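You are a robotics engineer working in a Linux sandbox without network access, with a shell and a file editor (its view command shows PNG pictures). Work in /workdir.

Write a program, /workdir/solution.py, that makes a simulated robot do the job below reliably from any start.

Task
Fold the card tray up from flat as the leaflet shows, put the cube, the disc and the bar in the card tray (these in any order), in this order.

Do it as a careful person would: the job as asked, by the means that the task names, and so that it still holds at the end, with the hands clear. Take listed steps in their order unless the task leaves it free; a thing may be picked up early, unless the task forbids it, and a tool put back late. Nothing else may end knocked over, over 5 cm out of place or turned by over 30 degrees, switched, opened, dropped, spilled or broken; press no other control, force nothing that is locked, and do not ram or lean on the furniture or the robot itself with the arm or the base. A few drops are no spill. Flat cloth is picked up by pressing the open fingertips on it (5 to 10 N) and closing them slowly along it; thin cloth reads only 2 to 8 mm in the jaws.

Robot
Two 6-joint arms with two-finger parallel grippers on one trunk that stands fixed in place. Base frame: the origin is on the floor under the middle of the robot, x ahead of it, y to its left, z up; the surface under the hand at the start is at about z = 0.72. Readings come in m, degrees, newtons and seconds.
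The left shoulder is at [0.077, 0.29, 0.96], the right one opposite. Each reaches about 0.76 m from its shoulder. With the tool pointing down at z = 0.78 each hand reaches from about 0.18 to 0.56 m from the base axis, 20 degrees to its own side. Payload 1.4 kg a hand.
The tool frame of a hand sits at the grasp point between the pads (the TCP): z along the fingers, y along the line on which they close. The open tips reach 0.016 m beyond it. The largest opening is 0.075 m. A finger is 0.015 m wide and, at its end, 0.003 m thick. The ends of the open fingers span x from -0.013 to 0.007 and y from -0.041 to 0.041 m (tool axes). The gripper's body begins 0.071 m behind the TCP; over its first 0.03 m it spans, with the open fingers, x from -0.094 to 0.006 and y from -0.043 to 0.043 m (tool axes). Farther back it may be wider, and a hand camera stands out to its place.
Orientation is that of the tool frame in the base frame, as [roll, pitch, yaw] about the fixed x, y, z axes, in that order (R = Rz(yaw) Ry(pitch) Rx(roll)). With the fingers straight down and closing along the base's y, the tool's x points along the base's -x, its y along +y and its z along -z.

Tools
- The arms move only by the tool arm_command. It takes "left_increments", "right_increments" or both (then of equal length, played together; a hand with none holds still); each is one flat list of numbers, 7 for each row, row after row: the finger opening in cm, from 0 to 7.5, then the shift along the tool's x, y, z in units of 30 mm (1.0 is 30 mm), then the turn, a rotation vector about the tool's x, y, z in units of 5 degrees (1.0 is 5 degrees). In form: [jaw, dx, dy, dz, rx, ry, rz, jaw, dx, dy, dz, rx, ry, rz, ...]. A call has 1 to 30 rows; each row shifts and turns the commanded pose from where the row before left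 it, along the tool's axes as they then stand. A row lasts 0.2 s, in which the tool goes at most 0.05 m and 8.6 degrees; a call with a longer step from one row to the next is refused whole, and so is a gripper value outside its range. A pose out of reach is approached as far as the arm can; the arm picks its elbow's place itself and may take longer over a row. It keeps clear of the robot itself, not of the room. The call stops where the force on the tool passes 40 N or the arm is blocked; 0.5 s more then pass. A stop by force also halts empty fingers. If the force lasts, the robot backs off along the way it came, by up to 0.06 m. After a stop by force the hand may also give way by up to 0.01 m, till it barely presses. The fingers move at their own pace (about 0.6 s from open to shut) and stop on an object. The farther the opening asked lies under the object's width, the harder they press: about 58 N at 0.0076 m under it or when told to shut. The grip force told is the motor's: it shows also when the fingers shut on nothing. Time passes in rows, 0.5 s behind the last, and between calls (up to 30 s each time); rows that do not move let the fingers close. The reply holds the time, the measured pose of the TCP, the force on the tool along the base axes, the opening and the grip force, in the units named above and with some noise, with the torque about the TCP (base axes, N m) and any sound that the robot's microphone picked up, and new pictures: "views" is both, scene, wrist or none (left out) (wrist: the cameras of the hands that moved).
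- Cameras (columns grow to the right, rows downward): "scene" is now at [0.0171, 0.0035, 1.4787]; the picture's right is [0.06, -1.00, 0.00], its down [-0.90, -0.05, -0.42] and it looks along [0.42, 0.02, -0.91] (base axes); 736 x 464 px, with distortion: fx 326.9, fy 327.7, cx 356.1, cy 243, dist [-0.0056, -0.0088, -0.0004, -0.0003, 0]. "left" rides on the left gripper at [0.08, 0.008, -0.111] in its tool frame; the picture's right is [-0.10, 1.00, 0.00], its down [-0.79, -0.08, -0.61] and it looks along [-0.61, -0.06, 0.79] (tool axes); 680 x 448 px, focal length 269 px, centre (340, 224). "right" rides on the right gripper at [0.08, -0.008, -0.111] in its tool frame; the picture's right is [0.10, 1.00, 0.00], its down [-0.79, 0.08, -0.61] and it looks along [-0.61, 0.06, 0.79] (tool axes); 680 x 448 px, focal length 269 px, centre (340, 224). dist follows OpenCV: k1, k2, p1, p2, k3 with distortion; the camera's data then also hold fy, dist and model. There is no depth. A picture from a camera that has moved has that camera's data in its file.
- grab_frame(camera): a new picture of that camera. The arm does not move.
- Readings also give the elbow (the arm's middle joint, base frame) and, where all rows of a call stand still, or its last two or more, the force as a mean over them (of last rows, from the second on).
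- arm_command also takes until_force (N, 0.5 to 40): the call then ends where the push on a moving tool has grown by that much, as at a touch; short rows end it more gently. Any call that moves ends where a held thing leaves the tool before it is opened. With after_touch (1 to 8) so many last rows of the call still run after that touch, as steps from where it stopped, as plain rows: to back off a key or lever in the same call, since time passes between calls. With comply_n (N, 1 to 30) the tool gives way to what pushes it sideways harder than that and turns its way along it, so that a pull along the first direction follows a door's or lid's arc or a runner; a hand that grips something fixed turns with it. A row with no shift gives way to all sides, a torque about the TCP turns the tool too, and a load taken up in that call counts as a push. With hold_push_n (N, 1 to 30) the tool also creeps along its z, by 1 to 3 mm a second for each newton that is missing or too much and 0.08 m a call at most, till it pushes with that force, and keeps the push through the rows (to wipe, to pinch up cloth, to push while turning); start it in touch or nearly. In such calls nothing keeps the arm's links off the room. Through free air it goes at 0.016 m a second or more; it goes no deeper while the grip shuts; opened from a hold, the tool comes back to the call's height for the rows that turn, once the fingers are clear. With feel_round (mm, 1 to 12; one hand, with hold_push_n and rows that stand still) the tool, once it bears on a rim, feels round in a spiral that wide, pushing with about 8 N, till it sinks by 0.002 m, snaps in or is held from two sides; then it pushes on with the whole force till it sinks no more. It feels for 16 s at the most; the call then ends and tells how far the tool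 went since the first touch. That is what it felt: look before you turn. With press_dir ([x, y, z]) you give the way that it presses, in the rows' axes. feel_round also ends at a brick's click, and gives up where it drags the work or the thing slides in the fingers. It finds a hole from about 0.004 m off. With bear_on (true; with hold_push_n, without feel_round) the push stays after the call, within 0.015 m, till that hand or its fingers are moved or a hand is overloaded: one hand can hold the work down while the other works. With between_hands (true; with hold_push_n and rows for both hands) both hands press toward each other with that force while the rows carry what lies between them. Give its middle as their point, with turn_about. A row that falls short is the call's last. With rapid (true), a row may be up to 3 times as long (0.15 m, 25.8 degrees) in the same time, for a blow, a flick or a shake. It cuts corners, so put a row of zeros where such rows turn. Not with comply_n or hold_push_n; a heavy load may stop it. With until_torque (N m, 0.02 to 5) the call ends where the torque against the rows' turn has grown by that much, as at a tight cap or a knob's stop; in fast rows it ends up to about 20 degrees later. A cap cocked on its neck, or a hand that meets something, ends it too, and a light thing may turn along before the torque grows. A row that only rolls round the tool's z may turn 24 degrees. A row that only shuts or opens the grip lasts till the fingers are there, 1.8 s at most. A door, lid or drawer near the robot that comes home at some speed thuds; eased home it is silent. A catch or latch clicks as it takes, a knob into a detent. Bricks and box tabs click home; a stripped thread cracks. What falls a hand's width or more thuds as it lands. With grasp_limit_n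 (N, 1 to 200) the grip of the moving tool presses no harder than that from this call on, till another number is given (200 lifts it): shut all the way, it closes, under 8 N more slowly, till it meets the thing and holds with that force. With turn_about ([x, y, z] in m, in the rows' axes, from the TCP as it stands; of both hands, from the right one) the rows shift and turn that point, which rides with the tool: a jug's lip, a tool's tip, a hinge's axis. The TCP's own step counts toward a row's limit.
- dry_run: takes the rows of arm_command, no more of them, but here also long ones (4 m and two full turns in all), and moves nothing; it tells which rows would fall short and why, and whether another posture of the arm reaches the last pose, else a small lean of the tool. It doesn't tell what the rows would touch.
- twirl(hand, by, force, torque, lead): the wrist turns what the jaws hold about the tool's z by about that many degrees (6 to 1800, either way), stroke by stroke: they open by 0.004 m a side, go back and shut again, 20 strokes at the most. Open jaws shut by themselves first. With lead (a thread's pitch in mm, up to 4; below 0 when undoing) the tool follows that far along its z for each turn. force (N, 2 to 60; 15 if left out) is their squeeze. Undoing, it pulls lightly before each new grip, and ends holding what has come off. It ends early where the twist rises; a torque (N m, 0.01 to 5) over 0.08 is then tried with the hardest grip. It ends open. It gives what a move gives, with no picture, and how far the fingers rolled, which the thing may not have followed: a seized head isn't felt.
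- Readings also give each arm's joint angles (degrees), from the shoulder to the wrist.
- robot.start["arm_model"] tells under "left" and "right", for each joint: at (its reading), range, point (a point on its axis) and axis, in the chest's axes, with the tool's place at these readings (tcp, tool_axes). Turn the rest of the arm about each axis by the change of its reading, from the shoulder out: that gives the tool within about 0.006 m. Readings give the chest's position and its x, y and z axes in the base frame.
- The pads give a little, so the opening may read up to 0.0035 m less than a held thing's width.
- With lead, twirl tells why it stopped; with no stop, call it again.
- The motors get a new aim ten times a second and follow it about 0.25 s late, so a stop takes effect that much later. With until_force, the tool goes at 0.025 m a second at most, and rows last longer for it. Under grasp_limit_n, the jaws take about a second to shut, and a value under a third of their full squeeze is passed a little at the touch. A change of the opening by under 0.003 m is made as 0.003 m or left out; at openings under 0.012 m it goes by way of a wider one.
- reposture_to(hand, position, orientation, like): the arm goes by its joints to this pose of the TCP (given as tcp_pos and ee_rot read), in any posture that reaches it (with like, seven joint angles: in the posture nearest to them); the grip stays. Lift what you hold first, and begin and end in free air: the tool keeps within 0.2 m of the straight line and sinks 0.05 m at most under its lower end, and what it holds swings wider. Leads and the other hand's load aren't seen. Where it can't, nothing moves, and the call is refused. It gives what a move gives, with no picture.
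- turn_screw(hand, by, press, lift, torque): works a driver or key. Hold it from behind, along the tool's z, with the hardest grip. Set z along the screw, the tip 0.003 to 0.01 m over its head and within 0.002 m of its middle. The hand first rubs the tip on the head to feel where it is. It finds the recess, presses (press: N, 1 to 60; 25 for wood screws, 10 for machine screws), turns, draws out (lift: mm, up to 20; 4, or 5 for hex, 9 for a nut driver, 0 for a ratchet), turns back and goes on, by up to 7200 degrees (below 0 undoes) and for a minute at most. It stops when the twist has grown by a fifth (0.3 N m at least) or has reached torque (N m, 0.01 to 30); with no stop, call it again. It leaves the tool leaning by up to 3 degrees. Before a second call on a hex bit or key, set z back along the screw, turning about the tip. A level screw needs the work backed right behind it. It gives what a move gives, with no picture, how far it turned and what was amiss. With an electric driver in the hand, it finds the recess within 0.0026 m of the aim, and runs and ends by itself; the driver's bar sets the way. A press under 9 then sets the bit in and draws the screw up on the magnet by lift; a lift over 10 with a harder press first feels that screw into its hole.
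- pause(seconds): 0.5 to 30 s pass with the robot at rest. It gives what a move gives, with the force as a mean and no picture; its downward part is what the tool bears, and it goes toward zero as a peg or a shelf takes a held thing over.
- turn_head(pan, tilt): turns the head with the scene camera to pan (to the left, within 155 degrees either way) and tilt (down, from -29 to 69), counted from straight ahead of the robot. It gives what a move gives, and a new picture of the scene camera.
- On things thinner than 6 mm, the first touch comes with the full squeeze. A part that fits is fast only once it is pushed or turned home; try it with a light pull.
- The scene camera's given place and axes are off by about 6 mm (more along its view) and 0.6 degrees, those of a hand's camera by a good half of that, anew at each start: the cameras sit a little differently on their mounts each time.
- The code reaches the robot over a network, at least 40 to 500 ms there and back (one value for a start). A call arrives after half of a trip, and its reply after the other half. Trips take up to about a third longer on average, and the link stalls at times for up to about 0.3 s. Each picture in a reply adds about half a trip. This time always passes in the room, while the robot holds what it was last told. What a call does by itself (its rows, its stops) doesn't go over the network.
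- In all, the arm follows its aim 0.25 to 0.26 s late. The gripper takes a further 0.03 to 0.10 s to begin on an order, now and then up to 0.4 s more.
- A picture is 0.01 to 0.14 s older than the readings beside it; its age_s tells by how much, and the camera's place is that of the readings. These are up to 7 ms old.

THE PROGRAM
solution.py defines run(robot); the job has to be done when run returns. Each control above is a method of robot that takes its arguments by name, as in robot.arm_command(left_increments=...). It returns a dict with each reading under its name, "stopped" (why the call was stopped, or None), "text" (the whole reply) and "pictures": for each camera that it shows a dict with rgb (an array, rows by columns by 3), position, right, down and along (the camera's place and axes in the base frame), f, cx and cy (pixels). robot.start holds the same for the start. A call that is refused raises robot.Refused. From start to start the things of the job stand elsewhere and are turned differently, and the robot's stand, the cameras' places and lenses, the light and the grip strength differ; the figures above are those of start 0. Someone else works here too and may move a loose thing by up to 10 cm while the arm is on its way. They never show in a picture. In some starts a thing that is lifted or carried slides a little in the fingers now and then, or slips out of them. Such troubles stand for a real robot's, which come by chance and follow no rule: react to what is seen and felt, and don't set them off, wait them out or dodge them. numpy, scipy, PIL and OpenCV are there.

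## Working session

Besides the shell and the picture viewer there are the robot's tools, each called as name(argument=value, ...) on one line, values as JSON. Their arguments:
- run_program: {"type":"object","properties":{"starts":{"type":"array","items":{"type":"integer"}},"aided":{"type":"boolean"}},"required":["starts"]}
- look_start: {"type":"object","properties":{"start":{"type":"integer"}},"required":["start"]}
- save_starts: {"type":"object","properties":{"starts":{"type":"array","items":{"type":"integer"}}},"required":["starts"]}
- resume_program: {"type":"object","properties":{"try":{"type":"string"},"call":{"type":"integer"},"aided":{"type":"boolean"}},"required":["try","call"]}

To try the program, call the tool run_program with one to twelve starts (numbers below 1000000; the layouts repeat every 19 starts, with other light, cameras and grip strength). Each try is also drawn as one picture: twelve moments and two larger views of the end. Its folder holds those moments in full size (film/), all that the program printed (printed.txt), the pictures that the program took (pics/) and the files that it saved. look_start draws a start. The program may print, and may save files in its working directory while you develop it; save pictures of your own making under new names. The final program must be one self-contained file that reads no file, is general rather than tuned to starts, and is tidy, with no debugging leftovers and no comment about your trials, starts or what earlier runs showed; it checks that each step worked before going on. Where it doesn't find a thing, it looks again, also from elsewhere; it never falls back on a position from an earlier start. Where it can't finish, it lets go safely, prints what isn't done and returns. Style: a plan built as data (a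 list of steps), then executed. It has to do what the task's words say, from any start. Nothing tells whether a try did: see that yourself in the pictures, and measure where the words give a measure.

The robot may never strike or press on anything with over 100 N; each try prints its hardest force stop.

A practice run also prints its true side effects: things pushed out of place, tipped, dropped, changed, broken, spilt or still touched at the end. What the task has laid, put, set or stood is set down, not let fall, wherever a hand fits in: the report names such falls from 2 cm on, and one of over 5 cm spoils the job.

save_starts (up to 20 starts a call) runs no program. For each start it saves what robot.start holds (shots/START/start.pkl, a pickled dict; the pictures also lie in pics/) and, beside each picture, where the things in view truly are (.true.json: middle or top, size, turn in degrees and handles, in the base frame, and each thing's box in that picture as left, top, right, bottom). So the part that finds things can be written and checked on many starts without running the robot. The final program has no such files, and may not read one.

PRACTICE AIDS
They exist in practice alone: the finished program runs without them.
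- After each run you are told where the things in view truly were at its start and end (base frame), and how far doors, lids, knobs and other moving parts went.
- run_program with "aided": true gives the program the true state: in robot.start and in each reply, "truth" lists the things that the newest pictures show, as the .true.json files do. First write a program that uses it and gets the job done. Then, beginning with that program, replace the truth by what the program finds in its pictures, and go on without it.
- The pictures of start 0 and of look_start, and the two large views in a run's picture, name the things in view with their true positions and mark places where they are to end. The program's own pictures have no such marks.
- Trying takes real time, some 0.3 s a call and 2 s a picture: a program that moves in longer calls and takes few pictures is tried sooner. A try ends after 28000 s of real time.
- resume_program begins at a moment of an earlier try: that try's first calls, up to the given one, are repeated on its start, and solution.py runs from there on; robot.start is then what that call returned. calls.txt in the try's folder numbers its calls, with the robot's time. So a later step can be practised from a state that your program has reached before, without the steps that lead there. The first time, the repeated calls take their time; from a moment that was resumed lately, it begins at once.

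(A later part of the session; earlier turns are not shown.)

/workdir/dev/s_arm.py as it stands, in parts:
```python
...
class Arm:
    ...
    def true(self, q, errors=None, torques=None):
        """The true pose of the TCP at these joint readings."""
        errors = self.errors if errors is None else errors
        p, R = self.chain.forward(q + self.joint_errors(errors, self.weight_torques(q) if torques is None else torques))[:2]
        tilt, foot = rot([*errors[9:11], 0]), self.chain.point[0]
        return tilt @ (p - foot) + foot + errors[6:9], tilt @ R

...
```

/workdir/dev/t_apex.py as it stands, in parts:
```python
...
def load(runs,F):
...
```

```bash
cd /workdir; ls; ls dev; wc -l dev/*.py; ls runs; ls runs/011_start4 runs/011_start4/pics
```

```text
dev
pics
runs
shots
solution.py
start0
tmp
arm0.py
base.py
cal.pkl
cal1.py
cal2.py
cal3.pkl
cal3.py
cal4.py
e1.py
e2.py
e3.py
e4.py
e5.py
e6.py
e7.py
e8.py
geo1.py
kin.py
map1.py
mk.sh
mont.py
rect.py
rect2.py
s_arm.py
s_base.py
s_view.py
t_apex.py
t_tips.py
vis0.py
xp.py
   83 dev/arm0.py
   36 dev/base.py
   40 dev/cal1.py
   45 dev/cal2.py
   54 dev/cal3.py
   54 dev/cal4.py
   33 dev/e1.py
   38 dev/e2.py
   26 dev/e3.py
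    5 dev/e4.py
   15 dev/e5.py
   14 dev/e6.py
    6 dev/e7.py
   26 dev/e8.py
   15 dev/geo1.py
   37 dev/kin.py
   24 dev/map1.py
   17 dev/mont.py
   20 dev/rect.py
   10 dev/rect2.py
  183 dev/s_arm.py
   89 dev/s_base.py
  157 dev/s_view.py
   33 dev/t_apex.py
   17 dev/t_tips.py
   80 dev/vis0.py
   70 dev/xp.py
 1227 total
002_start7
003_start13
003_start4
004_start4
005_start4
006_start4
007_start4
008_start4
009_start4
010_start4
011_start4
runs/011_start4:
calls.txt
film
film.png
hold.pkl
log.pkl
pics
printed.txt
solution.py

runs/011_start4/pics:
000_left.json
000_left.png
000_right.json
000_right.png
000_scene.json
000_scene.png
002_right.json
002_right.png
004_right.json
004_right.png
005_right.json
005_right.png
006_right.json
006_right.png
008_right.json
008_right.png
009_right.json
009_right.png
011_right.json
011_right.png
014_left.json
014_left.png
015_left.json
015_left.png
017_left.json
017_left.png
018_left.json
018_left.png
020_left.json
020_left.png
021_left.json
021_left.png
023_left.json
023_left.png
045_left.json
045_left.png
047_left.json
047_left.png
047_scene.json
047_scene.png
048_scene.json
048_scene.png
050_left.json
050_left.png
052_left.json
052_left.png
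052_scene.json
052_scene.png
053_scene.json
053_scene.png
```

```bash
cd /workdir/dev; cat s_base.py s_view.py
```

```text
import pickle
import cv2
import numpy as np
from scipy.ndimage import map_coordinates
from scipy.optimize import least_squares
from scipy.spatial.transform import Rotation

HANDS = ('left', 'right')
TABLE = 0.72                                # height of the table top
DOWN = np.diag([-1.0, 1.0, -1.0])           # tool axes with the fingers straight down
UP = np.array([0.0, 0.0, 1.0])


class Trouble(Exception):
    """A step could not be done."""


def rot(v):
    return cv2.Rodrigues(np.asarray(v, float))[0]


def rotvec(R):
    return Rotation.from_matrix(R).as_rotvec()


def rx(deg):
    return rot([np.radians(deg), 0, 0])


def ry(deg):
    return rot([0, np.radians(deg), 0])


def rz(deg):
    return rot([0, 0, np.radians(deg)])


def unit(v):
    v = np.asarray(v, float)
    return v / (np.linalg.norm(v, axis=-1, keepdims=True) + 1e-12)


def wrap(deg, period=360):
    return (deg + period / 2) % period - period / 2


def tool(yaw, tilt=0, roll=0):
    """Tool axes: heading of the hand, lean of the fingers toward it, and lean to its left."""
    return rz(yaw) @ ry(-tilt) @ rx(roll) @ DOWN


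class Chain:
    """The six joints of an arm, from the model that the robot gives."""
    USED = [0, 1, 3, 4, 5, 6]

    def __init__(self, start, hand):
        model = start['arm_model'][hand]
        chest = UP * round(start['chest position'][2], 3)
        self.at = np.radians(model['at'])[self.USED]
        self.range = np.radians(model['range'])[self.USED]
        self.point = np.array(model['point'])[self.USED] + chest
        self.axis = unit(np.array(model['axis'])[self.USED])
        self.tcp = np.array(model['tcp']) + chest
        self.axes = Rotation.from_matrix(np.array(model['tool_axes']).T).as_matrix()

    def forward(self, q):
        """TCP, tool axes, and a point and the axis of each joint."""
        R, t = np.eye(3), np.zeros(3)
        points, axes = np.empty((6, 3)), np.empty((6, 3))
        for i in range(6):
            points[i], axes[i] = R @ self.point[i] + t, R @ self.axis[i]
            R = R @ rot(self.axis[i] * (q[i] - self.at[i]))
            t = points[i] - R @ self.point[i]
        return R @ self.tcp + t, R @ self.axes, points, axes

    def inverse(self, p, R, q, margin=0.0):
        """Joint angles near q for a pose, and by how much they miss it."""
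        weight = np.array([1, 1, 1, 0.2, 0.2, 0.2])
        for _ in range(30):
            p0, R0, points, axes = self.forward(q)
            miss = np.concatenate([p - p0, cv2.Rodrigues(R @ R0.T)[0][:, 0]]) * weight
            if miss @ miss < 4e-10:
                break
            J = np.vstack([np.cross(axes, p0 - points).T, axes.T]) * weight[:, None]
            step = np.linalg.solve(J.T @ J + 2e-5 * np.eye(6), J.T @ miss)
            q = np.clip(q + step * min(1, 0.4 / np.abs(step).max()), self.range[:, 0] + margin, self.range[:, 1] - margin)
        return q, np.linalg.norm(miss)


class View:
    """A picture with its camera."""

    def __init__(self, picture):
        self.rgb = picture['rgb']
        self.pos = np.array(picture['position'], float)
        self.R = Rotation.from_matrix(np.array([picture[k] for k in ('right', 'down', 'along')]).T).as_matrix()
        self.f = np.array([picture['f'], picture.get('fy', picture['f'])])
        self.c = np.array([picture['cx'], picture['cy']]) - 0.5
        self.dist = picture.get('dist')
        smooth = cv2.GaussianBlur(self.rgb.astype(np.float32), (0, 0), 0.7)
        self.light = smooth.mean(2)
        self.warm = smooth[..., 0] - smooth[..., 2]
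        self.hue = self.warm / (smooth[..., 0] + smooth[..., 2] + 8)     # card above 0, table below

    def project(self, points, pos=None, R=None):
        d = (points - (self.pos if pos is None else pos)) @ (self.R if R is None else R)
        z = np.maximum(d[..., 2], 1e-3)
        x, y = d[..., 0] / z, d[..., 1] / z
        if self.dist is not None:
            k1, k2, p1, p2, k3 = self.dist
            r = np.minimum(x * x + y * y, 3.0)
            g = 1 + r * (k1 + r * (k2 + r * k3))
            x, y = x * g + 2 * p1 * x * y + p2 * (r + 2 * x * x), y * g + p1 * (r + 2 * y * y) + 2 * p2 * x * y
        return np.stack([x, y], -1) * self.f + self.c

    @staticmethod
    def at(image, uv):
        return map_coordinates(image, [uv[..., 1], uv[..., 0]], order=1, cval=np.nan)


class Frame:
    """A place and a heading on the table; its own coordinates are in mm."""

    def __init__(self, x, y, yaw):
        self.origin, self.yaw, self.R = np.array([x, y, TABLE]), yaw, rz(yaw)

    def world(self, points):
        return np.asarray(points, float) @ self.R.T / 1000 + self.origin

    def local(self, points):
        return (points - self.origin) @ self.R * 1000

    def moved(self, dx, dy, dyaw):
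        return Frame(self.origin[0] + dx, self.origin[1] + dy, self.yaw + dyaw)


CARD = 3.0
# A quarter of the flat blank's outline, from the middle of a long wall to the middle of an end.
BLANK = np.array([(0, 114.9), (92, 114.9), (98, 112.7), (127.8, 110.7), (152.8, 96.9), (152.8, 70),
                  (156, 59), (209.7, 56), (209.7, 46), (209.7, 18), (209.7, 0)])
QUARTERS = ((1, 1), (-1, 1), (-1, -1), (1, -1))


def blank_edges():
    """Points along the flat blank's outline, with their outward normals."""
    points, normals = [], []
    for a, b, count in zip(BLANK, BLANK[1:], (12, 0, 5, 4, 5, 0, 8, 2, 0, 4)):
        t = unit(b - a)
        for k in (np.arange(count) + 0.7) / (count + 0.4):
            for sx, sy in QUARTERS:
                points.append([*(a + k * (b - a)) * (sx, sy), 0])
                normals.append([-t[1] * sx, t[0] * sy, 0])
    return np.array(points), np.array(normals)


def blank_mask(xy, grow=0):
    x, y = np.abs(xy[..., 0]) - grow, np.abs(xy[..., 1]) - grow
    return (x < 209.7) & (y < np.interp(x, BLANK[:8, 0] + np.arange(8) * 1e-3, BLANK[:8, 1]))


def locate_blank(view, near=None, span=0.14):
    """The flat blank's frame, by matching its shape against the colours on the table, and how well it fits."""
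    cell = 0.004
    mid, half = ((0.42, -0.13), 0.52) if near is None else (near.origin[:2], 0.25 + span)
    steps = np.arange(-half, half, cell)
    x, y = np.meshgrid(steps + mid[0], steps + mid[1], indexing='ij')
    hue = np.nan_to_num(view.at(view.hue, view.project(np.stack([x, y, x * 0 + TABLE], -1))))
    score = (hue > 0.17).astype(np.float32) - (hue < -0.1)
    grid = np.stack(np.meshgrid(*[np.arange(-60, 61) * cell * 1000] * 2, indexing='ij'), -1)
    best = (-np.inf, None)
    for yaw in np.arange(-225, -45, 2.0):
        local = grid @ rz(yaw)[:2, :2]
        inside = blank_mask(local)
        match = cv2.matchTemplate(score, 2 * inside.astype(np.float32) - blank_mask(local, 20), cv2.TM_CCORR)
        i, j = np.unravel_index(match.argmax(), match.shape)
        if match[i, j] / inside.sum() > best[0]:
            best = (match[i, j] / inside.sum(), Frame(x[i + 60, 0], y[0, j + 60], yaw))
    return best[1], best[0]


def card_edges(view, uv, normal, reach):
    """Looks along each normal for the step from card to table."""
    s = np.arange(-reach - 4, reach + 4.1, 0.5)
    line = uv[:, None] + s[None, :, None] * normal[:, None]
    warm, hue = view.at(view.warm, line), view.at(view.hue, line)
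    inner, outer, s = hue[:, :-16], hue[:, 16:], s[8:-8]
    step = np.nan_to_num(warm[:, 6:-10] - warm[:, 10:-6])
    score = step * ((inner > 0.1) & (outer < -0.04) & (inner - outer > 0.3)) * (1 - 0.5 * (s / (reach + 1)) ** 2)
    i, k = np.arange(len(uv)), np.clip(score.argmax(1), 1, len(s) - 2)
    a, b, c = step[i, k - 1], step[i, k], step[i, k + 1]
    shift = s[k] + 0.5 * np.clip(0.5 * (a - c) / np.minimum(a - 2 * b + c, -1e-6), -1, 1)
    return uv + shift[:, None] * normal, score[i, k] > 6


def trace_blank(view, frame, reaches=(16, 8, 4, 3, 3)):
    """The blank's outline in a picture: points of the blank, where each lies, and the outline's normal there."""
    points, normals = blank_edges()
    x = np.zeros(6)
    out = normals @ frame.R.T
    points[:, 2] = np.where(((view.pos - frame.world(points)) * out).sum(1) > 0, 0, CARD)
    P = frame.world(points)

    def seen(x, P):
        return view.project(P, view.pos + x[:3], rot(x[3:]) @ view.R)

    for reach in reaches:
        uv = seen(x, P)
        normal = unit(seen(x, P + 0.002 * np.cross(out, UP)) - uv)[:, ::-1] * (1, -1)
        normal *= np.sign(((seen(x, P + 0.002 * out) - uv) * normal).sum(1))[:, None]
        hit, found = card_edges(view, uv, normal, reach)
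        if found.sum() < 20:
            return None

        def misses(x):
            return np.concatenate([((seen(x, P) - hit) * normal).sum(1)[found], x[:3] / 0.03, x[3:] / 0.15])

        x = least_squares(misses, x, loss='cauchy', f_scale=max(0.5, reach / 5), x_scale=[1e-3] * 3 + [5e-3] * 3).x
    good = found & (np.abs(((seen(x, P) - hit) * normal).sum(1)) < 1)
    if good.sum() < max(30, 0.75 * found.sum()):
        return None
    return points[good], hit[good], normal[good]


def fingertip(light, guess):
    """Where the dark point of a finger lies in a picture, within some pixels of a guess."""
    zoom, half = 4, 26
    u0, v0 = np.round(guess).astype(int) - half
    patch = cv2.resize(light[v0:v0 + 2 * half, u0:u0 + 2 * half], None, fx=zoom, fy=zoom, interpolation=cv2.INTER_CUBIC)
    dark, bright = np.percentile(patch, 4), np.percentile(patch, 60)
    for _ in range(2):
        labels, boxes = cv2.connectedComponentsWithStats((patch < (dark + bright) / 2).astype(np.uint8))[1:3]
        rising = [k for k in range(1, len(boxes)) if boxes[k, 1] + boxes[k, 3] == len(patch) and boxes[k, 1] > 0]
        if not rising or bright < 1.25 * dark:
            return None
        finger = labels == max(rising, key=lambda k: boxes[k, 4])
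        top = finger.any(1).argmax()
        rows = slice(top + 4 * zoom, top + 10 * zoom)
        if not 3 * zoom < finger[rows].sum(1).mean() < 16 * zoom:
            return None
        grown, shrunk = (f(finger.astype(np.uint8), np.ones((5 * zoom, 5 * zoom))) > 0 for f in (cv2.dilate, cv2.erode))
        dark = np.median(patch[:top + 20 * zoom][shrunk[:top + 20 * zoom]]) if shrunk[:top + 20 * zoom].any() else dark
        bright = np.median(patch[~grown])
    u = np.nonzero(finger[top + 2 * zoom:top + 6 * zoom])[1].mean()
    return np.array([u0 + (u + 0.5) / zoom - 0.5, v0 + top / zoom - 0.5])
```

```bash
cd /workdir/dev; cat s_arm.py xp.py e8.py mont.py mk.sh
```

```text
TIP = np.array([0.003, 0.0, 0.016])         # the end of the shut fingers, in tool axes
APEX = np.array([0.005, 0.0025, 0.016])     # the point of a finger as its camera sees it, from the jaw's face
OPEN = 0.075
# What is calibrated for an arm: joint offsets, the shift and tilt of its foot, the sag of four joints,
# and the shift and turn of its camera; each with its usual value and spread.
USUAL = np.concatenate([np.zeros(11), np.radians([0.04, 0.08, 0.5, 0.5]), np.zeros(6)])
SPREAD = np.concatenate([np.radians([1.5] * 3 + [2.5] * 3), [0.005] * 3, np.radians([0.8] * 2),
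                         np.radians([0.04, 0.08, 0.4, 0.5]), [0.004] * 3, np.radians([0.35] * 3)])


class Arm:
    """Turns an arm's readings into true poses, and true poses into aims."""

    def __init__(self, start, hand):
        self.hand, self.chain, self.errors = hand, Chain(start, hand), USUAL.copy()
        self.read(start)
        self.jaw = min(self.width, OPEN)
        self.rebase()

    def read(self, reply):
        hand = self.hand
        self.p_read = np.array(reply[hand + '_tcp_pos'])
        self.R_read = Rotation.from_euler('xyz', reply[hand + '_ee_rot'], degrees=True).as_matrix()
        self.q = self.chain.inverse(self.p_read, self.R_read, np.radians(reply[hand + '_joint angles'])[Chain.USED])[0]
        self.force, self.width = np.array(reply[hand + '_ft_force']), reply[hand + '_gripper_width']

    def rebase(self):
        self.q_aim = self.q

    def weight_torques(self, q):
        _, R, points, axes = self.chain.forward(q)
        centres = np.array([points[1] + points[2], points[2] + points[3], points[3] + points[5],
                            2 * points[5] + 0.06 * R[:, 2]]) / 2
        borne = (np.array([1, 2, 3, 5]) >= np.arange(1, 5)[:, None]) * np.array([15, 10, 8, 7])
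        levers = borne @ centres - borne.sum(1)[:, None] * points[1:5]
        return axes[1:5, 1] * levers[:, 0] - axes[1:5, 0] * levers[:, 1]

    @staticmethod
    def joint_errors(errors, torques):
        return errors[:6] + np.concatenate([[0], errors[11:15] * torques, [0]])

    def true(self, q, errors=None, torques=None):
        """The true pose of the TCP at these joint readings."""
        errors = self.errors if errors is None else errors
        p, R = self.chain.forward(q + self.joint_errors(errors, self.weight_torques(q) if torques is None else torques))[:2]
        tilt, foot = rot([*errors[9:11], 0]), self.chain.point[0]
        return tilt @ (p - foot) + foot + errors[6:9], tilt @ R

    def solve(self, p, R, q, margin=0.0):
        """Joint aims near q for a true pose of the TCP, and by how much they miss it."""
        tilt, foot = rot([*self.errors[9:11], 0]), self.chain.point[0]
        bent = self.joint_errors(self.errors, self.weight_torques(q))
        q, miss = self.chain.inverse(tilt.T @ (p - foot - self.errors[6:9]) + foot, tilt.T @ R, q + bent, margin)
        return q - self.joint_errors(self.errors, self.weight_torques(q - bent)), miss

    def at(self, point=TIP):
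        p, R = self.true(self.q)
        return p + R @ point

    def aim(self, point=TIP):
        p, R = self.true(self.q_aim)
        return p + R @ point, R

    def shot(self, picture):
        """The hand camera's view, placed where the camera truly is."""
        view = View(picture)
        p, R = self.chain.forward(self.q)[:2]
        view.q, view.torques, view.width = self.q, self.weight_torques(self.q), self.width
        view.mount = R.T @ (view.pos - p), R.T @ view.R
        view.pos, view.R = self.camera(view, self.errors)
        return view

    @staticmethod
    def mount(view, errors):
        return view.mount[0] + errors[15:18], rot(errors[18:21]) @ view.mount[1]

    def camera(self, view, errors):
        p, R = self.true(view.q, errors, view.torques)
        pos, axes = self.mount(view, errors)
        return p + R @ pos, R @ axes


def finger_points(width):
    return np.array([APEX * (1, side, 1) + (0, side * width / 2, 0) for side in (1, -1)])


def calibrate(arms, traces, tips, frames):
    """Fits the arms' errors and the blank's frames to traces (hand, view, frame number, outline) and fingertips."""
    n = len(USUAL)

    def unpack(x):
        errors = {hand: USUAL + SPREAD * x[i * n:(i + 1) * n] for i, hand in enumerate(HANDS)}
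        return errors, [f.moved(*d * (0.01, 0.01, 1.0)) for f, d in zip(frames, x[2 * n:].reshape(-1, 3))]

    def outline_misses(errors, moved):
        return [((view.project(moved[k].world(points), *arms[hand].camera(view, errors[hand])) - hit) * normal).sum(1)
                for hand, view, k, (points, hit, normal) in traces]

    def misses(x):
        errors, moved = unpack(x)
        fingers = [(view.project(finger_points(view.width), *Arm.mount(view, errors[hand])) - uv).ravel() * 5
                   for hand, view, uv in tips]
        outlines = [m / np.sqrt(1 + m * m / 4) ** 0.5 * 5 / np.sqrt(len(m)) for m in outline_misses(errors, moved)]
        return np.concatenate(outlines + fingers + [x])

    x = np.concatenate([(arms[hand].errors - USUAL) / SPREAD for hand in HANDS] + [np.zeros(3 * len(frames))])
    errors, moved = unpack(least_squares(misses, x, method='lm', max_nfev=12 * len(x), ftol=1e-4).x)
    for hand in HANDS:
        arms[hand].errors = errors[hand]
    return moved, [np.sqrt(np.mean(m * m)) for m in outline_misses(errors, moved)]


class Hands:
    """Moves the arms along ways given in true poses."""

    def __init__(self, robot):
        self.robot = robot
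        self.arms = {hand: Arm(robot.start, hand) for hand in HANDS}
        self.reply = robot.start

    def call(self, name, **arguments):
        self.reply = getattr(self.robot, name)(**arguments)
        if 'left_tcp_pos' in self.reply:
            for arm in self.arms.values():
                arm.read(self.reply)
        return self.reply

    def view(self, camera, fresh=True):
        if fresh:
            self.call('grab_frame', camera=camera)
        picture = self.reply['pictures'][camera]
        return View(picture) if camera == 'scene' else self.arms[camera].shot(picture)

    def rows(self, arm, way):
        """Joint aims and jaw openings, a row each, along legs that name a place p for a point of the tool,
        its axes R, the jaw, the step per row and rows of rest at the end."""
        q, jaw, rows = arm.q_aim, arm.jaw, []
        tcp, R0 = arm.true(q)
        point = TIP
        for leg in way:
            point, jaw = leg.get('point', point), leg.get('jaw', jaw)
            p0 = tcp + R0 @ point
            p1, R1 = leg.get('p', p0), leg.get('R', R0)
            turn = rotvec(R1 @ R0.T)
            count = leg.get('rows') or int(1 + max(np.linalg.norm(p1 - p0) / leg.get('step', 0.025),
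                                                   np.degrees(np.linalg.norm(turn)) / 7))
            for k in np.arange(1, count + 1) / count:
                R = rot(k * turn) @ R0
                tcp = p0 + k * (p1 - p0) - R @ point
                q, miss = arm.solve(tcp, R, q)
                if miss > 0.003:
                    raise Trouble(f'the {arm.hand} hand cannot reach {np.round(tcp, 3)}')
                rows.append((q, jaw))
            rows += [(q, jaw)] * leg.get('rest', 0)
            R0 = R1
        return rows

    def move(self, ways, views=None, **options):
        """Plays the ways of one or both hands together; tells whether they were gone to their ends."""
        return self.play({hand: self.rows(self.arms[hand], way) for hand, way in ways.items()}, views, **options)

    def play(self, paths, views=None, **options):
        length = max(map(len, paths.values()))
        for first in range(0, length, 30):
            arguments = dict(options, **({'views': views} if views and first + 30 >= length else {}))
            for hand, path in paths.items():
                arm, increments = self.arms[hand], []
                p0, R0 = arm.chain.forward(arm.q_aim)[:2]
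                for i in range(first, min(first + 30, length)):
                    arm.q_aim, arm.jaw = path[min(i, len(path) - 1)]
                    p, R = arm.chain.forward(arm.q_aim)[:2]
                    increments += [arm.jaw * 100, *(R0.T @ (p - p0) / 0.03), *(np.degrees(rotvec(R0.T @ R)) / 5)]
                    p0, R0 = p, R
                arguments[hand + '_increments'] = [round(float(x), 6) for x in increments]
            reply = self.call('arm_command', **arguments)
            short = [hand for hand in paths if reply['stopped'] or f'{hand} hand out of reach' in reply['text']]
            for hand in short:
                self.arms[hand].rebase()
            if short:
                return False
        return True


np.set_printoptions(precision=1, suppress=True, linewidth=200)
class Spy:
    """dev wrapper: logs calls"""
    def __init__(s, robot, start=None, first=0):
        s.r = robot; s.start = dict(robot.start); s.Refused = robot.Refused; s.log = []; s.n = first; s.truth = robot.start.get('truth')
        if start is not None: s.start['arm_model'] = start
        s.log.append(('start', {}, s.start))
    def __getattr__(s, name):
        def f(**kw):
            o = getattr(s.r, name)(**kw); s.n += 1; s.log.append((name, kw, o))
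            if o.get('pictures'): s.truth = o.get('truth')
            for line in o['text'].split('\n'):
                if not line.startswith(('left_', 'right_', 'chest', 'head', 'time', 'left joints', 'right joints', 'truth')) and name != 'dry_run' and line.strip(): print(f'   [{s.n}]', line[:230])
            return o
        return f
    def save(s): pickle.dump(s.log, open('log.pkl', 'wb'))
class XP:
    def __init__(s, robot, state=None):
        if state:
            d = pickle.load(open(state, 'rb')); s.spy = Spy(robot, d['model'], d['n']); s.h = Hands(s.spy); s.f = Frame(*d['frame'])
            for k, a in s.h.arms.items(): a.errors, a.q_aim, a.jaw = d[k]
        else:
            s.spy = Spy(robot); s.h = Hands(s.spy)
    def mark(s, name):
        d = dict(model=s.spy.start['arm_model'], n=s.spy.n, frame=(*s.f.origin[:2], s.f.yaw), **{k: (a.errors, a.q_aim, a.jaw) for k, a in s.h.arms.items()})
        pickle.dump(d, open(name + '.pkl', 'wb')); print('MARK', name, s.spy.n)
    def T(s, x, y, z): return s.f.world([x, y, z])
    def rep(s, tag, hands='l', point=TIP):
        t = f'{s.spy.n:3d} {tag}:'
        for h in hands:
            a = s.h.arms['left' if h == 'l' else 'right']
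            t += f' {h} aim {s.f.local(a.aim(point)[0])} at {s.f.local(a.at(point))} F {s.f.R.T @ a.force}'
        o = s.h.reply
        if o.get('pictures') and 'truth' in o:
            ang = {''.join(w[0] for w in x['name'].split()[2:]): round(x['now']) for x in o['truth'] if 'now' in x and abs(x['now']) > 0.5}
            t += ' | ' + ' '.join(f'{k}={v}' for k, v in sorted(ang.items()))
            for x in o['truth']:
                if x['name'] == 'card tray': t += f" tray {s.f.local(np.array(x['centre']))} {x['yaw']:.0f} {x['tilt']}"
        print(t)
def dev_calib(x):
    h = x.h
    x.f, fit = locate_blank(View(h.reply['pictures']['scene']))
    C = x.f.origin; traces, tips = [], []
    park = {'left': dict(p=np.array([0.27, 0.2, 0.95]), R=tool(-30, 10)), 'right': dict(p=np.array([0.25, -0.36, 0.95]), R=tool(0, 10))}
    h.move({k: [dict(park[k], jaw=OPEN)] for k in HANDS})
    for hand, sg in (('right', 1), ('left', -1)):
        a = h.arms[hand]
        d = C - a.chain.point[0]; head = np.degrees(np.arctan2(d[1], d[0]))
        for yaw, tilt, roll, dist in ((0, 5, 0, .26), (0, 20, 0, .22), (-25, 10, 20, .24), (40, 20, -15, .24), (70, 5, -10, .24), (20, -5, 15, .2), (-30, 15, 0, .3)):
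            for lean in range(0, 45, 4):
                R = rz(head) @ ry(-lean) @ tool(sg * yaw, tilt, sg * roll); p = C - R @ unit([-0.42, 0, 0.9]) * dist + R @ [-0.077, 0, 0.127]
                q, miss = a.solve(p - R @ TIP, R, a.q_aim, 0.15)
                if miss < 1e-3 and q[2] > np.radians(40): break

            h.move({hand: [dict(p=p, R=R, rest=4)]}, views='wrist')
            v = h.view(hand, False)
            f, fit = locate_blank(v, x.f, 0.06)
            tr = trace_blank(v, f)
            if tr is not None: traces.append((hand, v, 0, tr))
            uv = [fingertip(v.light, g) for g in v.project(finger_points(v.width), *Arm.mount(v, a.errors))]

            if all(u is not None for u in uv): tips.append((hand, v, np.array(uv)))
        h.move({hand: [park[hand]]})
    best = []
    for hand in HANDS:
        T = [t for t in tips if t[0] == hand]; best.append((hand, T[0][1], np.median([t[2] for t in T], 0)))
    import time; t = time.time()
    (x.f,), rms = calibrate(h.arms, traces, best, [x.f])
    print('rms', np.round(rms, 2).tolist(), time.time() - t, x.f.origin.round(4).tolist(), x.f.yaw)
    for hand in HANDS: print(hand, (h.arms[hand].errors - USUAL) / SPREAD)
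def finger(side, jaw):
    return np.array([0.003, side * jaw / 2, 0.016])
def scoop(x, hand, e, d, R, side, jaw, push=12, hover=0.5, rise=18, gap=4):
    h = x.h; a = h.arms[hand]; e = np.array(e, float); d = np.array(d, float); k = hand[0]; pt = finger(side, jaw)
    P = lambda t, z: x.T(*(e + t * d), z)
    h.move({hand: [dict(p=P(-gap, 30), R=R, jaw=jaw, point=pt), dict(p=P(-gap, 8), step=.01, rest=2), dict(p=P(-gap, -3), step=.003, rest=2)]})
    z0 = x.f.local(a.at(pt))[2]; x.rep('touch', k, pt)
    h.move({hand: [dict(p=P(push, z0 + hover), point=pt, step=.003, rest=1)]}, views='wrist'); x.rep('push', k, pt)
    h.move({hand: [dict(p=P(push, z0 + rise), point=pt, step=.002, rest=1)]}, views='both'); x.rep('rise', k, pt)
def run(robot):
    x = XP(robot); h = x.h; T = x.T
    try:
        dev_calib(x)
        for hand, R, p in (('left', tool(-70, 10), (-230, 30)), ('left', tool(-70, 30), (-230, 30)), ('right', tool(30, 0), (60, 10)), ('right', tool(30, 20), (60, 10))):
            h.move({hand: [dict(p=T(*p, 40), R=R, jaw=0), dict(p=T(*p, 8), step=.01, rest=2)]})
            for z in (-1, -4):
                h.move({hand: [dict(p=T(*p, z + 3 * (hand == 'right')), step=.003, rest=2)]}); x.rep('touch', hand[0])
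        x.mark('hold')
        h.move({'left': [dict(p=T(-230, 30, 50)), dict(p=T(-100, -100, 70), R=tool(-100, 20, 0))]})
        for roll in (10, 20):
            # fingers lean toward the back (+y of the tray)
            R = x.f.R @ rx(roll) @ tool(0, 20)
            scoop(x, 'left', (-60, -115), (0, 1), R, -1, 0.04)
            h.move({'left': [dict(p=T(-60, -130, 15), point=finger(-1, .04), step=.01), dict(p=T(-60, -130, 30))]}, views='scene'); x.rep('off')
    finally:
        x.spy.save()
import sys
from PIL import Image, ImageDraw
def mont(files, out, cols=2, scale=1.0, crop=None):
    ims=[]
    for f in files:
        im=Image.open(f).convert('RGB')
        if crop: im=im.crop(crop)
        im=im.resize((int(im.width*scale),int(im.height*scale)),Image.LANCZOS)
        ImageDraw.Draw(im).text((4,4),f.split('/')[-1],fill=(255,255,0)); ims.append(im)
    w=max(i.width for i in ims); h=max(i.height for i in ims)
    W=Image.new('RGB',(w*cols,h*((len(ims)+cols-1)//cols)))
    for j,im in enumerate(ims): W.paste(im,((j%cols)*w,(j//cols)*h))
    W.save(out)
if __name__=='__main__':
    import argparse
    a=argparse.ArgumentParser(); a.add_argument('files',nargs='+'); a.add_argument('-c',type=int,default=2); a.add_argument('-s',type=float,default=1); a.add_argument('-o',default='/workdir/tmp/a.png'); a.add_argument('--crop',default=None)
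    a=a.parse_args(); mont(a.files,a.o,a.c,a.s,tuple(map(int,a.crop.split(','))) if a.crop else None)
#!/bin/bash
cd /workdir/dev; cat s_base.py s_view.py s_arm.py xp.py $@ > ../solution.py
```

```bash
cd /workdir; cat runs/011_start4/printed.txt; python dev/mont.py runs/011_start4/pics/045_left.png runs/011_start4/pics/047_left.png runs/011_start4/pics/050_left.png runs/011_start4/pics/052_left.png runs/011_start4/pics/047_scene.png runs/011_start4/pics/052_scene.png
```

```text
rms [0.38, 0.27, 0.41, 0.46, 0.47, 0.3, 0.49, 0.5, 0.59, 0.63, 0.19, 0.85, 0.48, 0.71] 0.7528588771820068 [0.3495, -0.1492, 0.72] -100.15530887582516
left [ 0.8  0.4 -0.9 -1.2 -0.3 -0.6  0.1  0.3 -0.4  1.6 -1.2 -1.6 -0.3  2.1  0.7  0.3  0.1 -1.6 -1.   0.5 -0.8]
right [ 0.1 -0.8 -0.1 -0.5  0.9 -1.2 -0.4 -0.3 -0.8  0.1 -0.8  1.3  0.1  0.9  0.2 -0.3 -0.4 -1.1 -0.9  1.6  0.9]
 19 touch: l aim [-230.   30.   -1.] at [-232.2   29.9    1.8] F [-0.7 -0.6  1.6]
 20 touch: l aim [-230.   30.   -4.] at [-232.3   29.4   -0.1] F [0.8 2.  6.5]
 22 touch: l aim [-230.   30.   -1.] at [-232.9   28.     0.9] F [-1.1 -0.7  7. ]
 23 touch: l aim [-230.   30.   -4.] at [-232.8   27.5    0.2] F [-2.4 -4.9 14.8]
 25 touch: r aim [60. 10.  2.] at [61.4  9.4  3.5] F [ 0.7 -0.8  1.7]
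 26 touch: r aim [60. 10. -1.] at [61.5  9.   2.4] F [ 0.6 -0.8  7.6]
 28 touch: r aim [60. 10.  2.] at [62.5  7.8  3. ] F [ 0.2 -1.8 10.7]
 29 touch: r aim [60. 10. -1.] at [62.6  7.8  2. ] F [ 2.7 -6.6 27.1]
MARK hold 29
 31 touch: l aim [ -60. -119.   -3.] at [ -61.7 -121.2   -1. ] F [-1.6  0.2  5.3]
 32 push: l aim [ -60.  -103.    -0.5] at [ -61.8 -110.5   -0.2] F [-2.3 -5.3  1.4] |  tray [-6.3 -5.7  1. ] -100 0
 33 rise: l aim [ -60. -103.   17.] at [ -59.5 -105.6   14.8] F [ 1.2  0.1 -3. ] | fw=1 tray [-6.3 -5.7  1. ] -100 0
 34 off: l aim [ -60.  -110.3   33.5] at [ -58.5 -110.6   32.4] F [-0.4  1.5 -2.8] | fw=1 tray [-6.3 -5.7  1. ] -100 0
 35 touch: l aim [ -60. -119.   -3.] at [ -61.7 -121.6   -1.2] F [-2.1 -1.8  8.1]
 36 push: l aim [ -60.  -103.    -0.7] at [ -62.9 -118.6   -1.4] F [ -3.7 -10.8  13.4] | fw=1 tray [-6.3 -5.7  1. ] -100 0
 37 rise: l aim [ -60.  -103.    16.8] at [ -58.4 -105.5   14.5] F [ 0.2  0.3 -3.2] | fw=1 tray [-6.3 -5.7  1. ] -100 0
 38 off: l aim [ -60.  -111.2   36.8] at [ -61.3 -107.    35.7] F [ 0.   2.  -4.3] | fw=1 tray [-6.3 -5.7  1. ] -100 0
```

View /workdir/tmp/a.png

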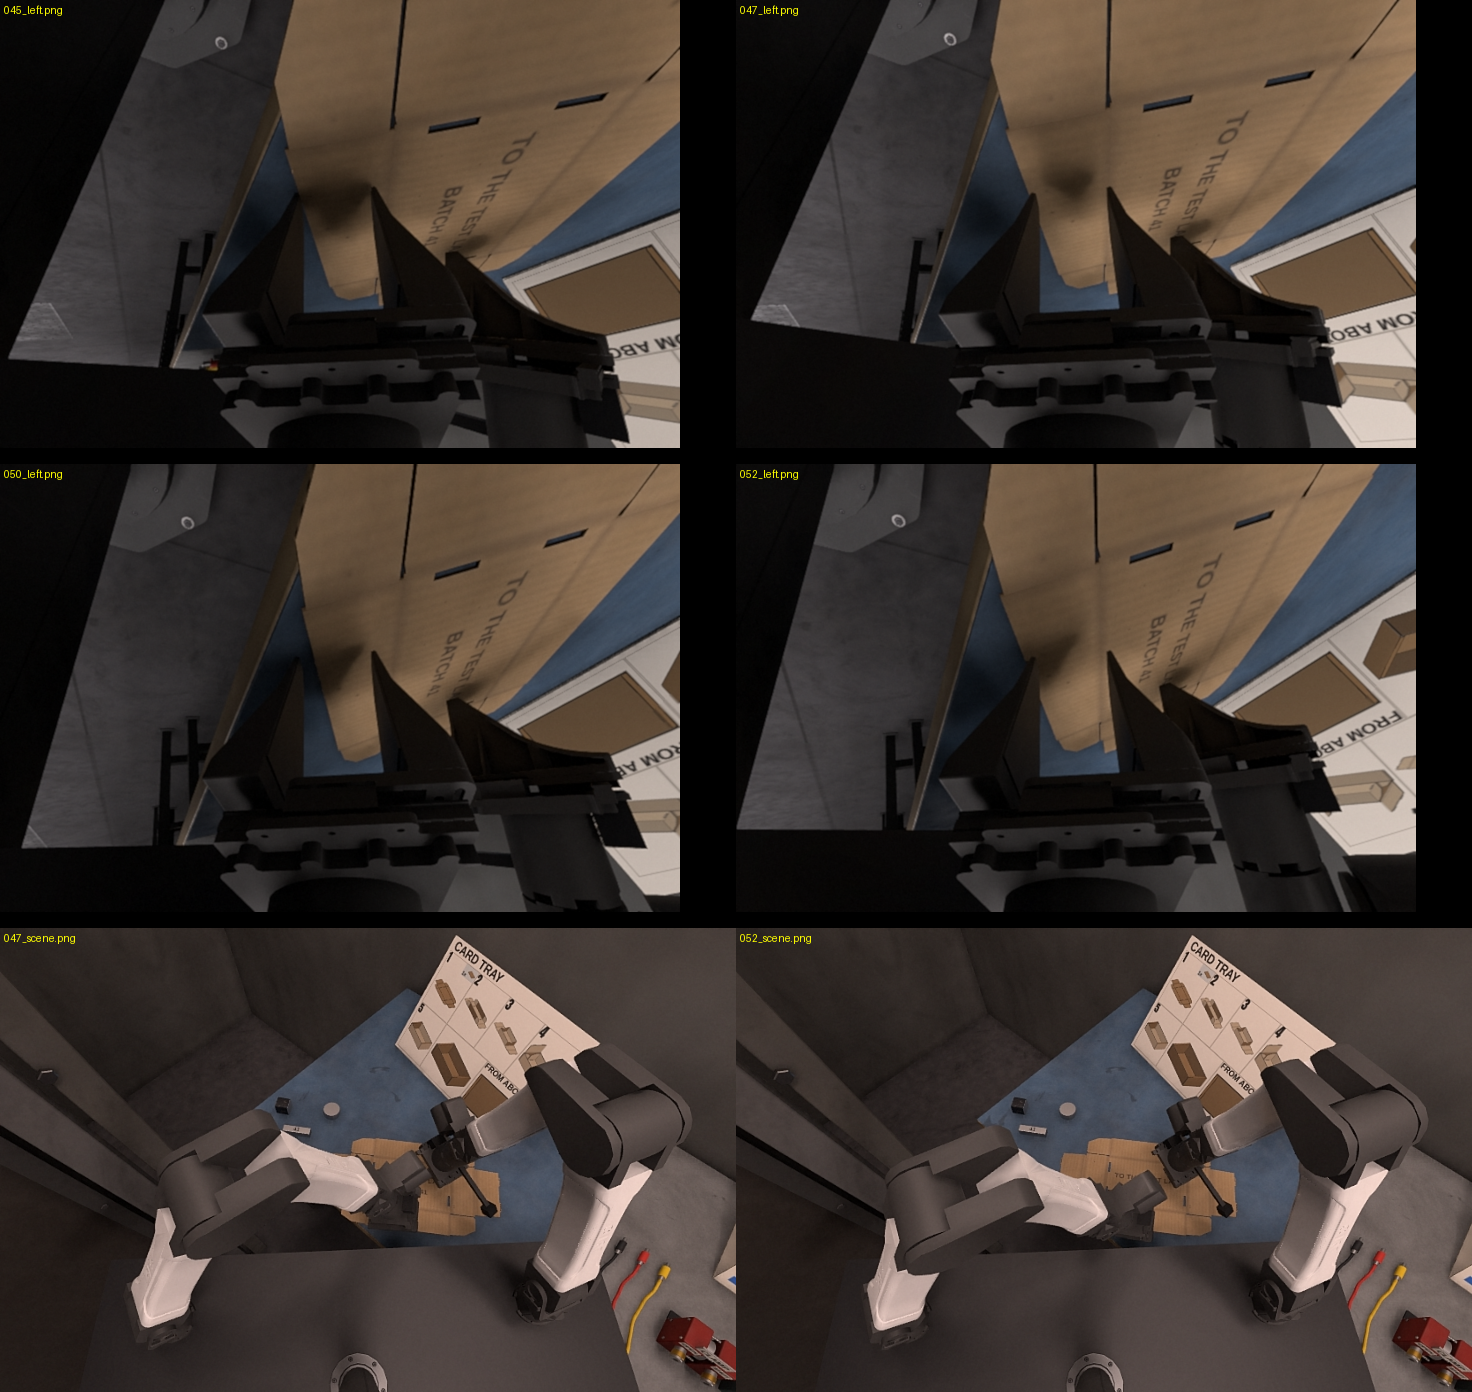

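```bash
cd /workdir; ls runs/003_start4/pics runs/002_start7/pics runs/003_start13/pics | head -100; ls tmp; python - <<'E'
import json
d=json.load(open('/workdir/shots/4/pics/000_scene.true.json'))
for t in (d if isinstance(d,list) else d['things']): print(t)
E
```

```text
runs/002_start7/pics:
000_left.json
000_left.png
000_right.json
000_right.png
000_scene.json
000_scene.png
008_scene.json
008_scene.png
009_right.json
009_right.png
010_right.json
010_right.png
011_right.json
011_right.png
013_left.json
013_left.png
013_scene.json
013_scene.png
014_right.json
014_right.png
015_left.json
015_left.png

runs/003_start13/pics:
000_left.json
000_left.png
000_right.json
000_right.png
000_scene.json
000_scene.png
004_scene.json
004_scene.png
006_right.json
006_right.png
008_right.json
008_right.png
009_right.json
009_right.png
011_right.json
011_right.png
012_right.json
012_right.png
014_right.json
014_right.png
015_right.json
015_right.png
017_right.json
017_right.png
018_right.json
018_right.png
020_right.json
020_right.png
021_right.json
021_right.png
023_right.json
023_right.png
024_right.json
024_right.png
026_right.json
026_right.png
027_right.json
027_right.png
028_right.json
028_right.png
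030_right.json
030_right.png
031_right.json
031_right.png
033_right.json
033_right.png
034_right.json
034_right.png
036_right.json
036_right.png
037_right.json
037_right.png
043_left.json
043_left.png
045_left.json
045_left.png
046_left.json
046_left.png
048_left.json
048_left.png
049_left.json
049_left.png
051_left.json
051_left.png
052_left.json
052_left.png
053_left.json
053_left.png
055_left.json
055_left.png
056_left.json
056_left.png
058_left.json
058_left.png
059_left.json
a.png
m0.png
m1.png
m2.png
{'name': 'card tray', 'centre': [0.345, -0.142, 0.721], 'size': [0.196, 0.123, 0.003], 'yaw': -100.0, 'tilt': 0, 'foot_top_z': [0.72, 0.723], 'box': [366, 228, 452, 286]}
{'name': 'cube', 'centre': [0.575, 0.168, 0.736], 'size': [0.033, 0.033, 0.033], 'yaw': -15.0, 'tilt': 0, 'foot_top_z': [0.72, 0.753]}
{'name': 'card tray inside', 'top': [0.349, -0.143, 0.723], 'size': [0.152, 0.096], 'yaw': -100.0}
{'name': 'disc', 'centre': [0.558, 0.042, 0.73], 'size': [0.046, 0.046, 0.02], 'yaw': 167.0, 'tilt': 0, 'foot_top_z': [0.72, 0.74], 'box': [323, 175, 341, 192]}
{'name': 'bar', 'centre': [0.501, 0.132, 0.729], 'size': [0.018, 0.07, 0.018], 'yaw': 168.0, 'tilt': 0, 'foot_top_z': [0.72, 0.738], 'box': [295, 199, 312, 209]}
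{'name': 'card tray left inner wall', 'centre': [0.377, 0.039, 0.721], 'handles': [[0.381, 0.057, 0.721]], 'moves': 'turns', 'axis': [0.98, -0.18, 0.0], 'pivot': [0.373, 0.014, 0.721], 'now': 0.0, 'shut_open': [90.0, 0.0], 'box': [320, 225, 348, 270]}
{'name': 'card tray front wall', 'centre': [0.258, -0.126, 0.721], 'moves': 'turns', 'axis': [0.18, 0.98, 0.0], 'pivot': [0.284, -0.131, 0.721], 'now': 0.0, 'shut_open': [90.0, 0.0], 'box': [364, 275, 450, 308]}
{'name': 'card tray left front ear', 'centre': [0.281, -0.006, 0.721], 'handles': [[0.289, 0.015, 0.721]], 'moves': 'turns', 'axis': [0.98, -0.18, 0.0], 'pivot': [0.274, -0.033, 0.721], 'now': 0.0, 'shut_open': [90.0, 0.0], 'box': [341, 273, 368, 296]}
{'name': 'card tray left wall top', 'centre': [0.372, 0.011, 0.721], 'moves': 'turns', 'axis': [0.98, -0.18, 0.0], 'pivot': [0.372, 0.007, 0.721], 'now': 0.0, 'shut_open': [90.0, 0.0], 'box': [341, 227, 351, 271]}
{'name': 'card tray right front ear', 'centre': [0.238, -0.247, 0.721], 'handles': [[0.238, -0.269, 0.721]], 'moves': 'turns', 'axis': [-0.98, 0.18, 0.0], 'pivot': [0.241, -0.22, 0.721], 'now': 0.0, 'shut_open': [90.0, 0.0], 'box': [450, 286, 475, 309]}
{'name': 'card tray right outer wall', 'centre': [0.323, -0.265, 0.721], 'moves': 'turns', 'axis': [-0.98, 0.18, 0.0], 'pivot': [0.328, -0.239, 0.721], 'now': 0.0, 'shut_open': [90.0, 0.0], 'box': [452, 238, 475, 289]}
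{'name': 'card tray left outer wall', 'centre': [0.367, -0.019, 0.721], 'moves': 'turns', 'axis': [0.98, -0.18, 0.0], 'pivot': [0.362, -0.045, 0.721], 'now': 0.0, 'shut_open': [90.0, 0.0], 'box': [343, 225, 372, 276]}
{'name': 'card tray back wall', 'centre': [0.432, -0.157, 0.721], 'moves': 'turns', 'axis': [-0.18, -0.98, 0.0], 'pivot': [0.406, -0.153, 0.721], 'now': 0.0, 'shut_open': [90.0, 0.0], 'box': [373, 210, 452, 238]}
{'name': 'card tray right wall top', 'centre': [0.318, -0.294, 0.721], 'moves': 'turns', 'axis': [-0.98, 0.18, 0.0], 'pivot': [0.318, -0.291, 0.721], 'now': 0.0, 'shut_open': [90.0, 0.0], 'box': [474, 241, 477, 288]}
{'name': 'card tray right back ear', 'centre': [0.409, -0.277, 0.721], 'handles': [[0.401, -0.299, 0.721]], 'moves': 'turns', 'axis': [-0.98, 0.18, 0.0], 'pivot': [0.416, -0.251, 0.721], 'now': 0.0, 'shut_open': [90.0, 0.0], 'box': [451, 220, 475, 239]}
{'name': 'card tray right inner wall', 'centre': [0.313, -0.323, 0.721], 'handles': [[0.309, -0.341, 0.721]], 'moves': 'turns', 'axis': [-0.98, 0.18, 0.0], 'pivot': [0.317, -0.298, 0.721], 'now': 0.0, 'shut_open': [90.0, 0.0], 'box': [476, 242, 501, 290]}
```

```bash
cd /workdir; python dev/mont.py runs/002_start7/pics/009_right.png runs/002_start7/pics/010_right.png runs/002_start7/pics/011_right.png runs/002_start7/pics/014_right.png runs/002_start7/pics/008_scene.png runs/002_start7/pics/013_left.png
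```

```text
(no output)
```

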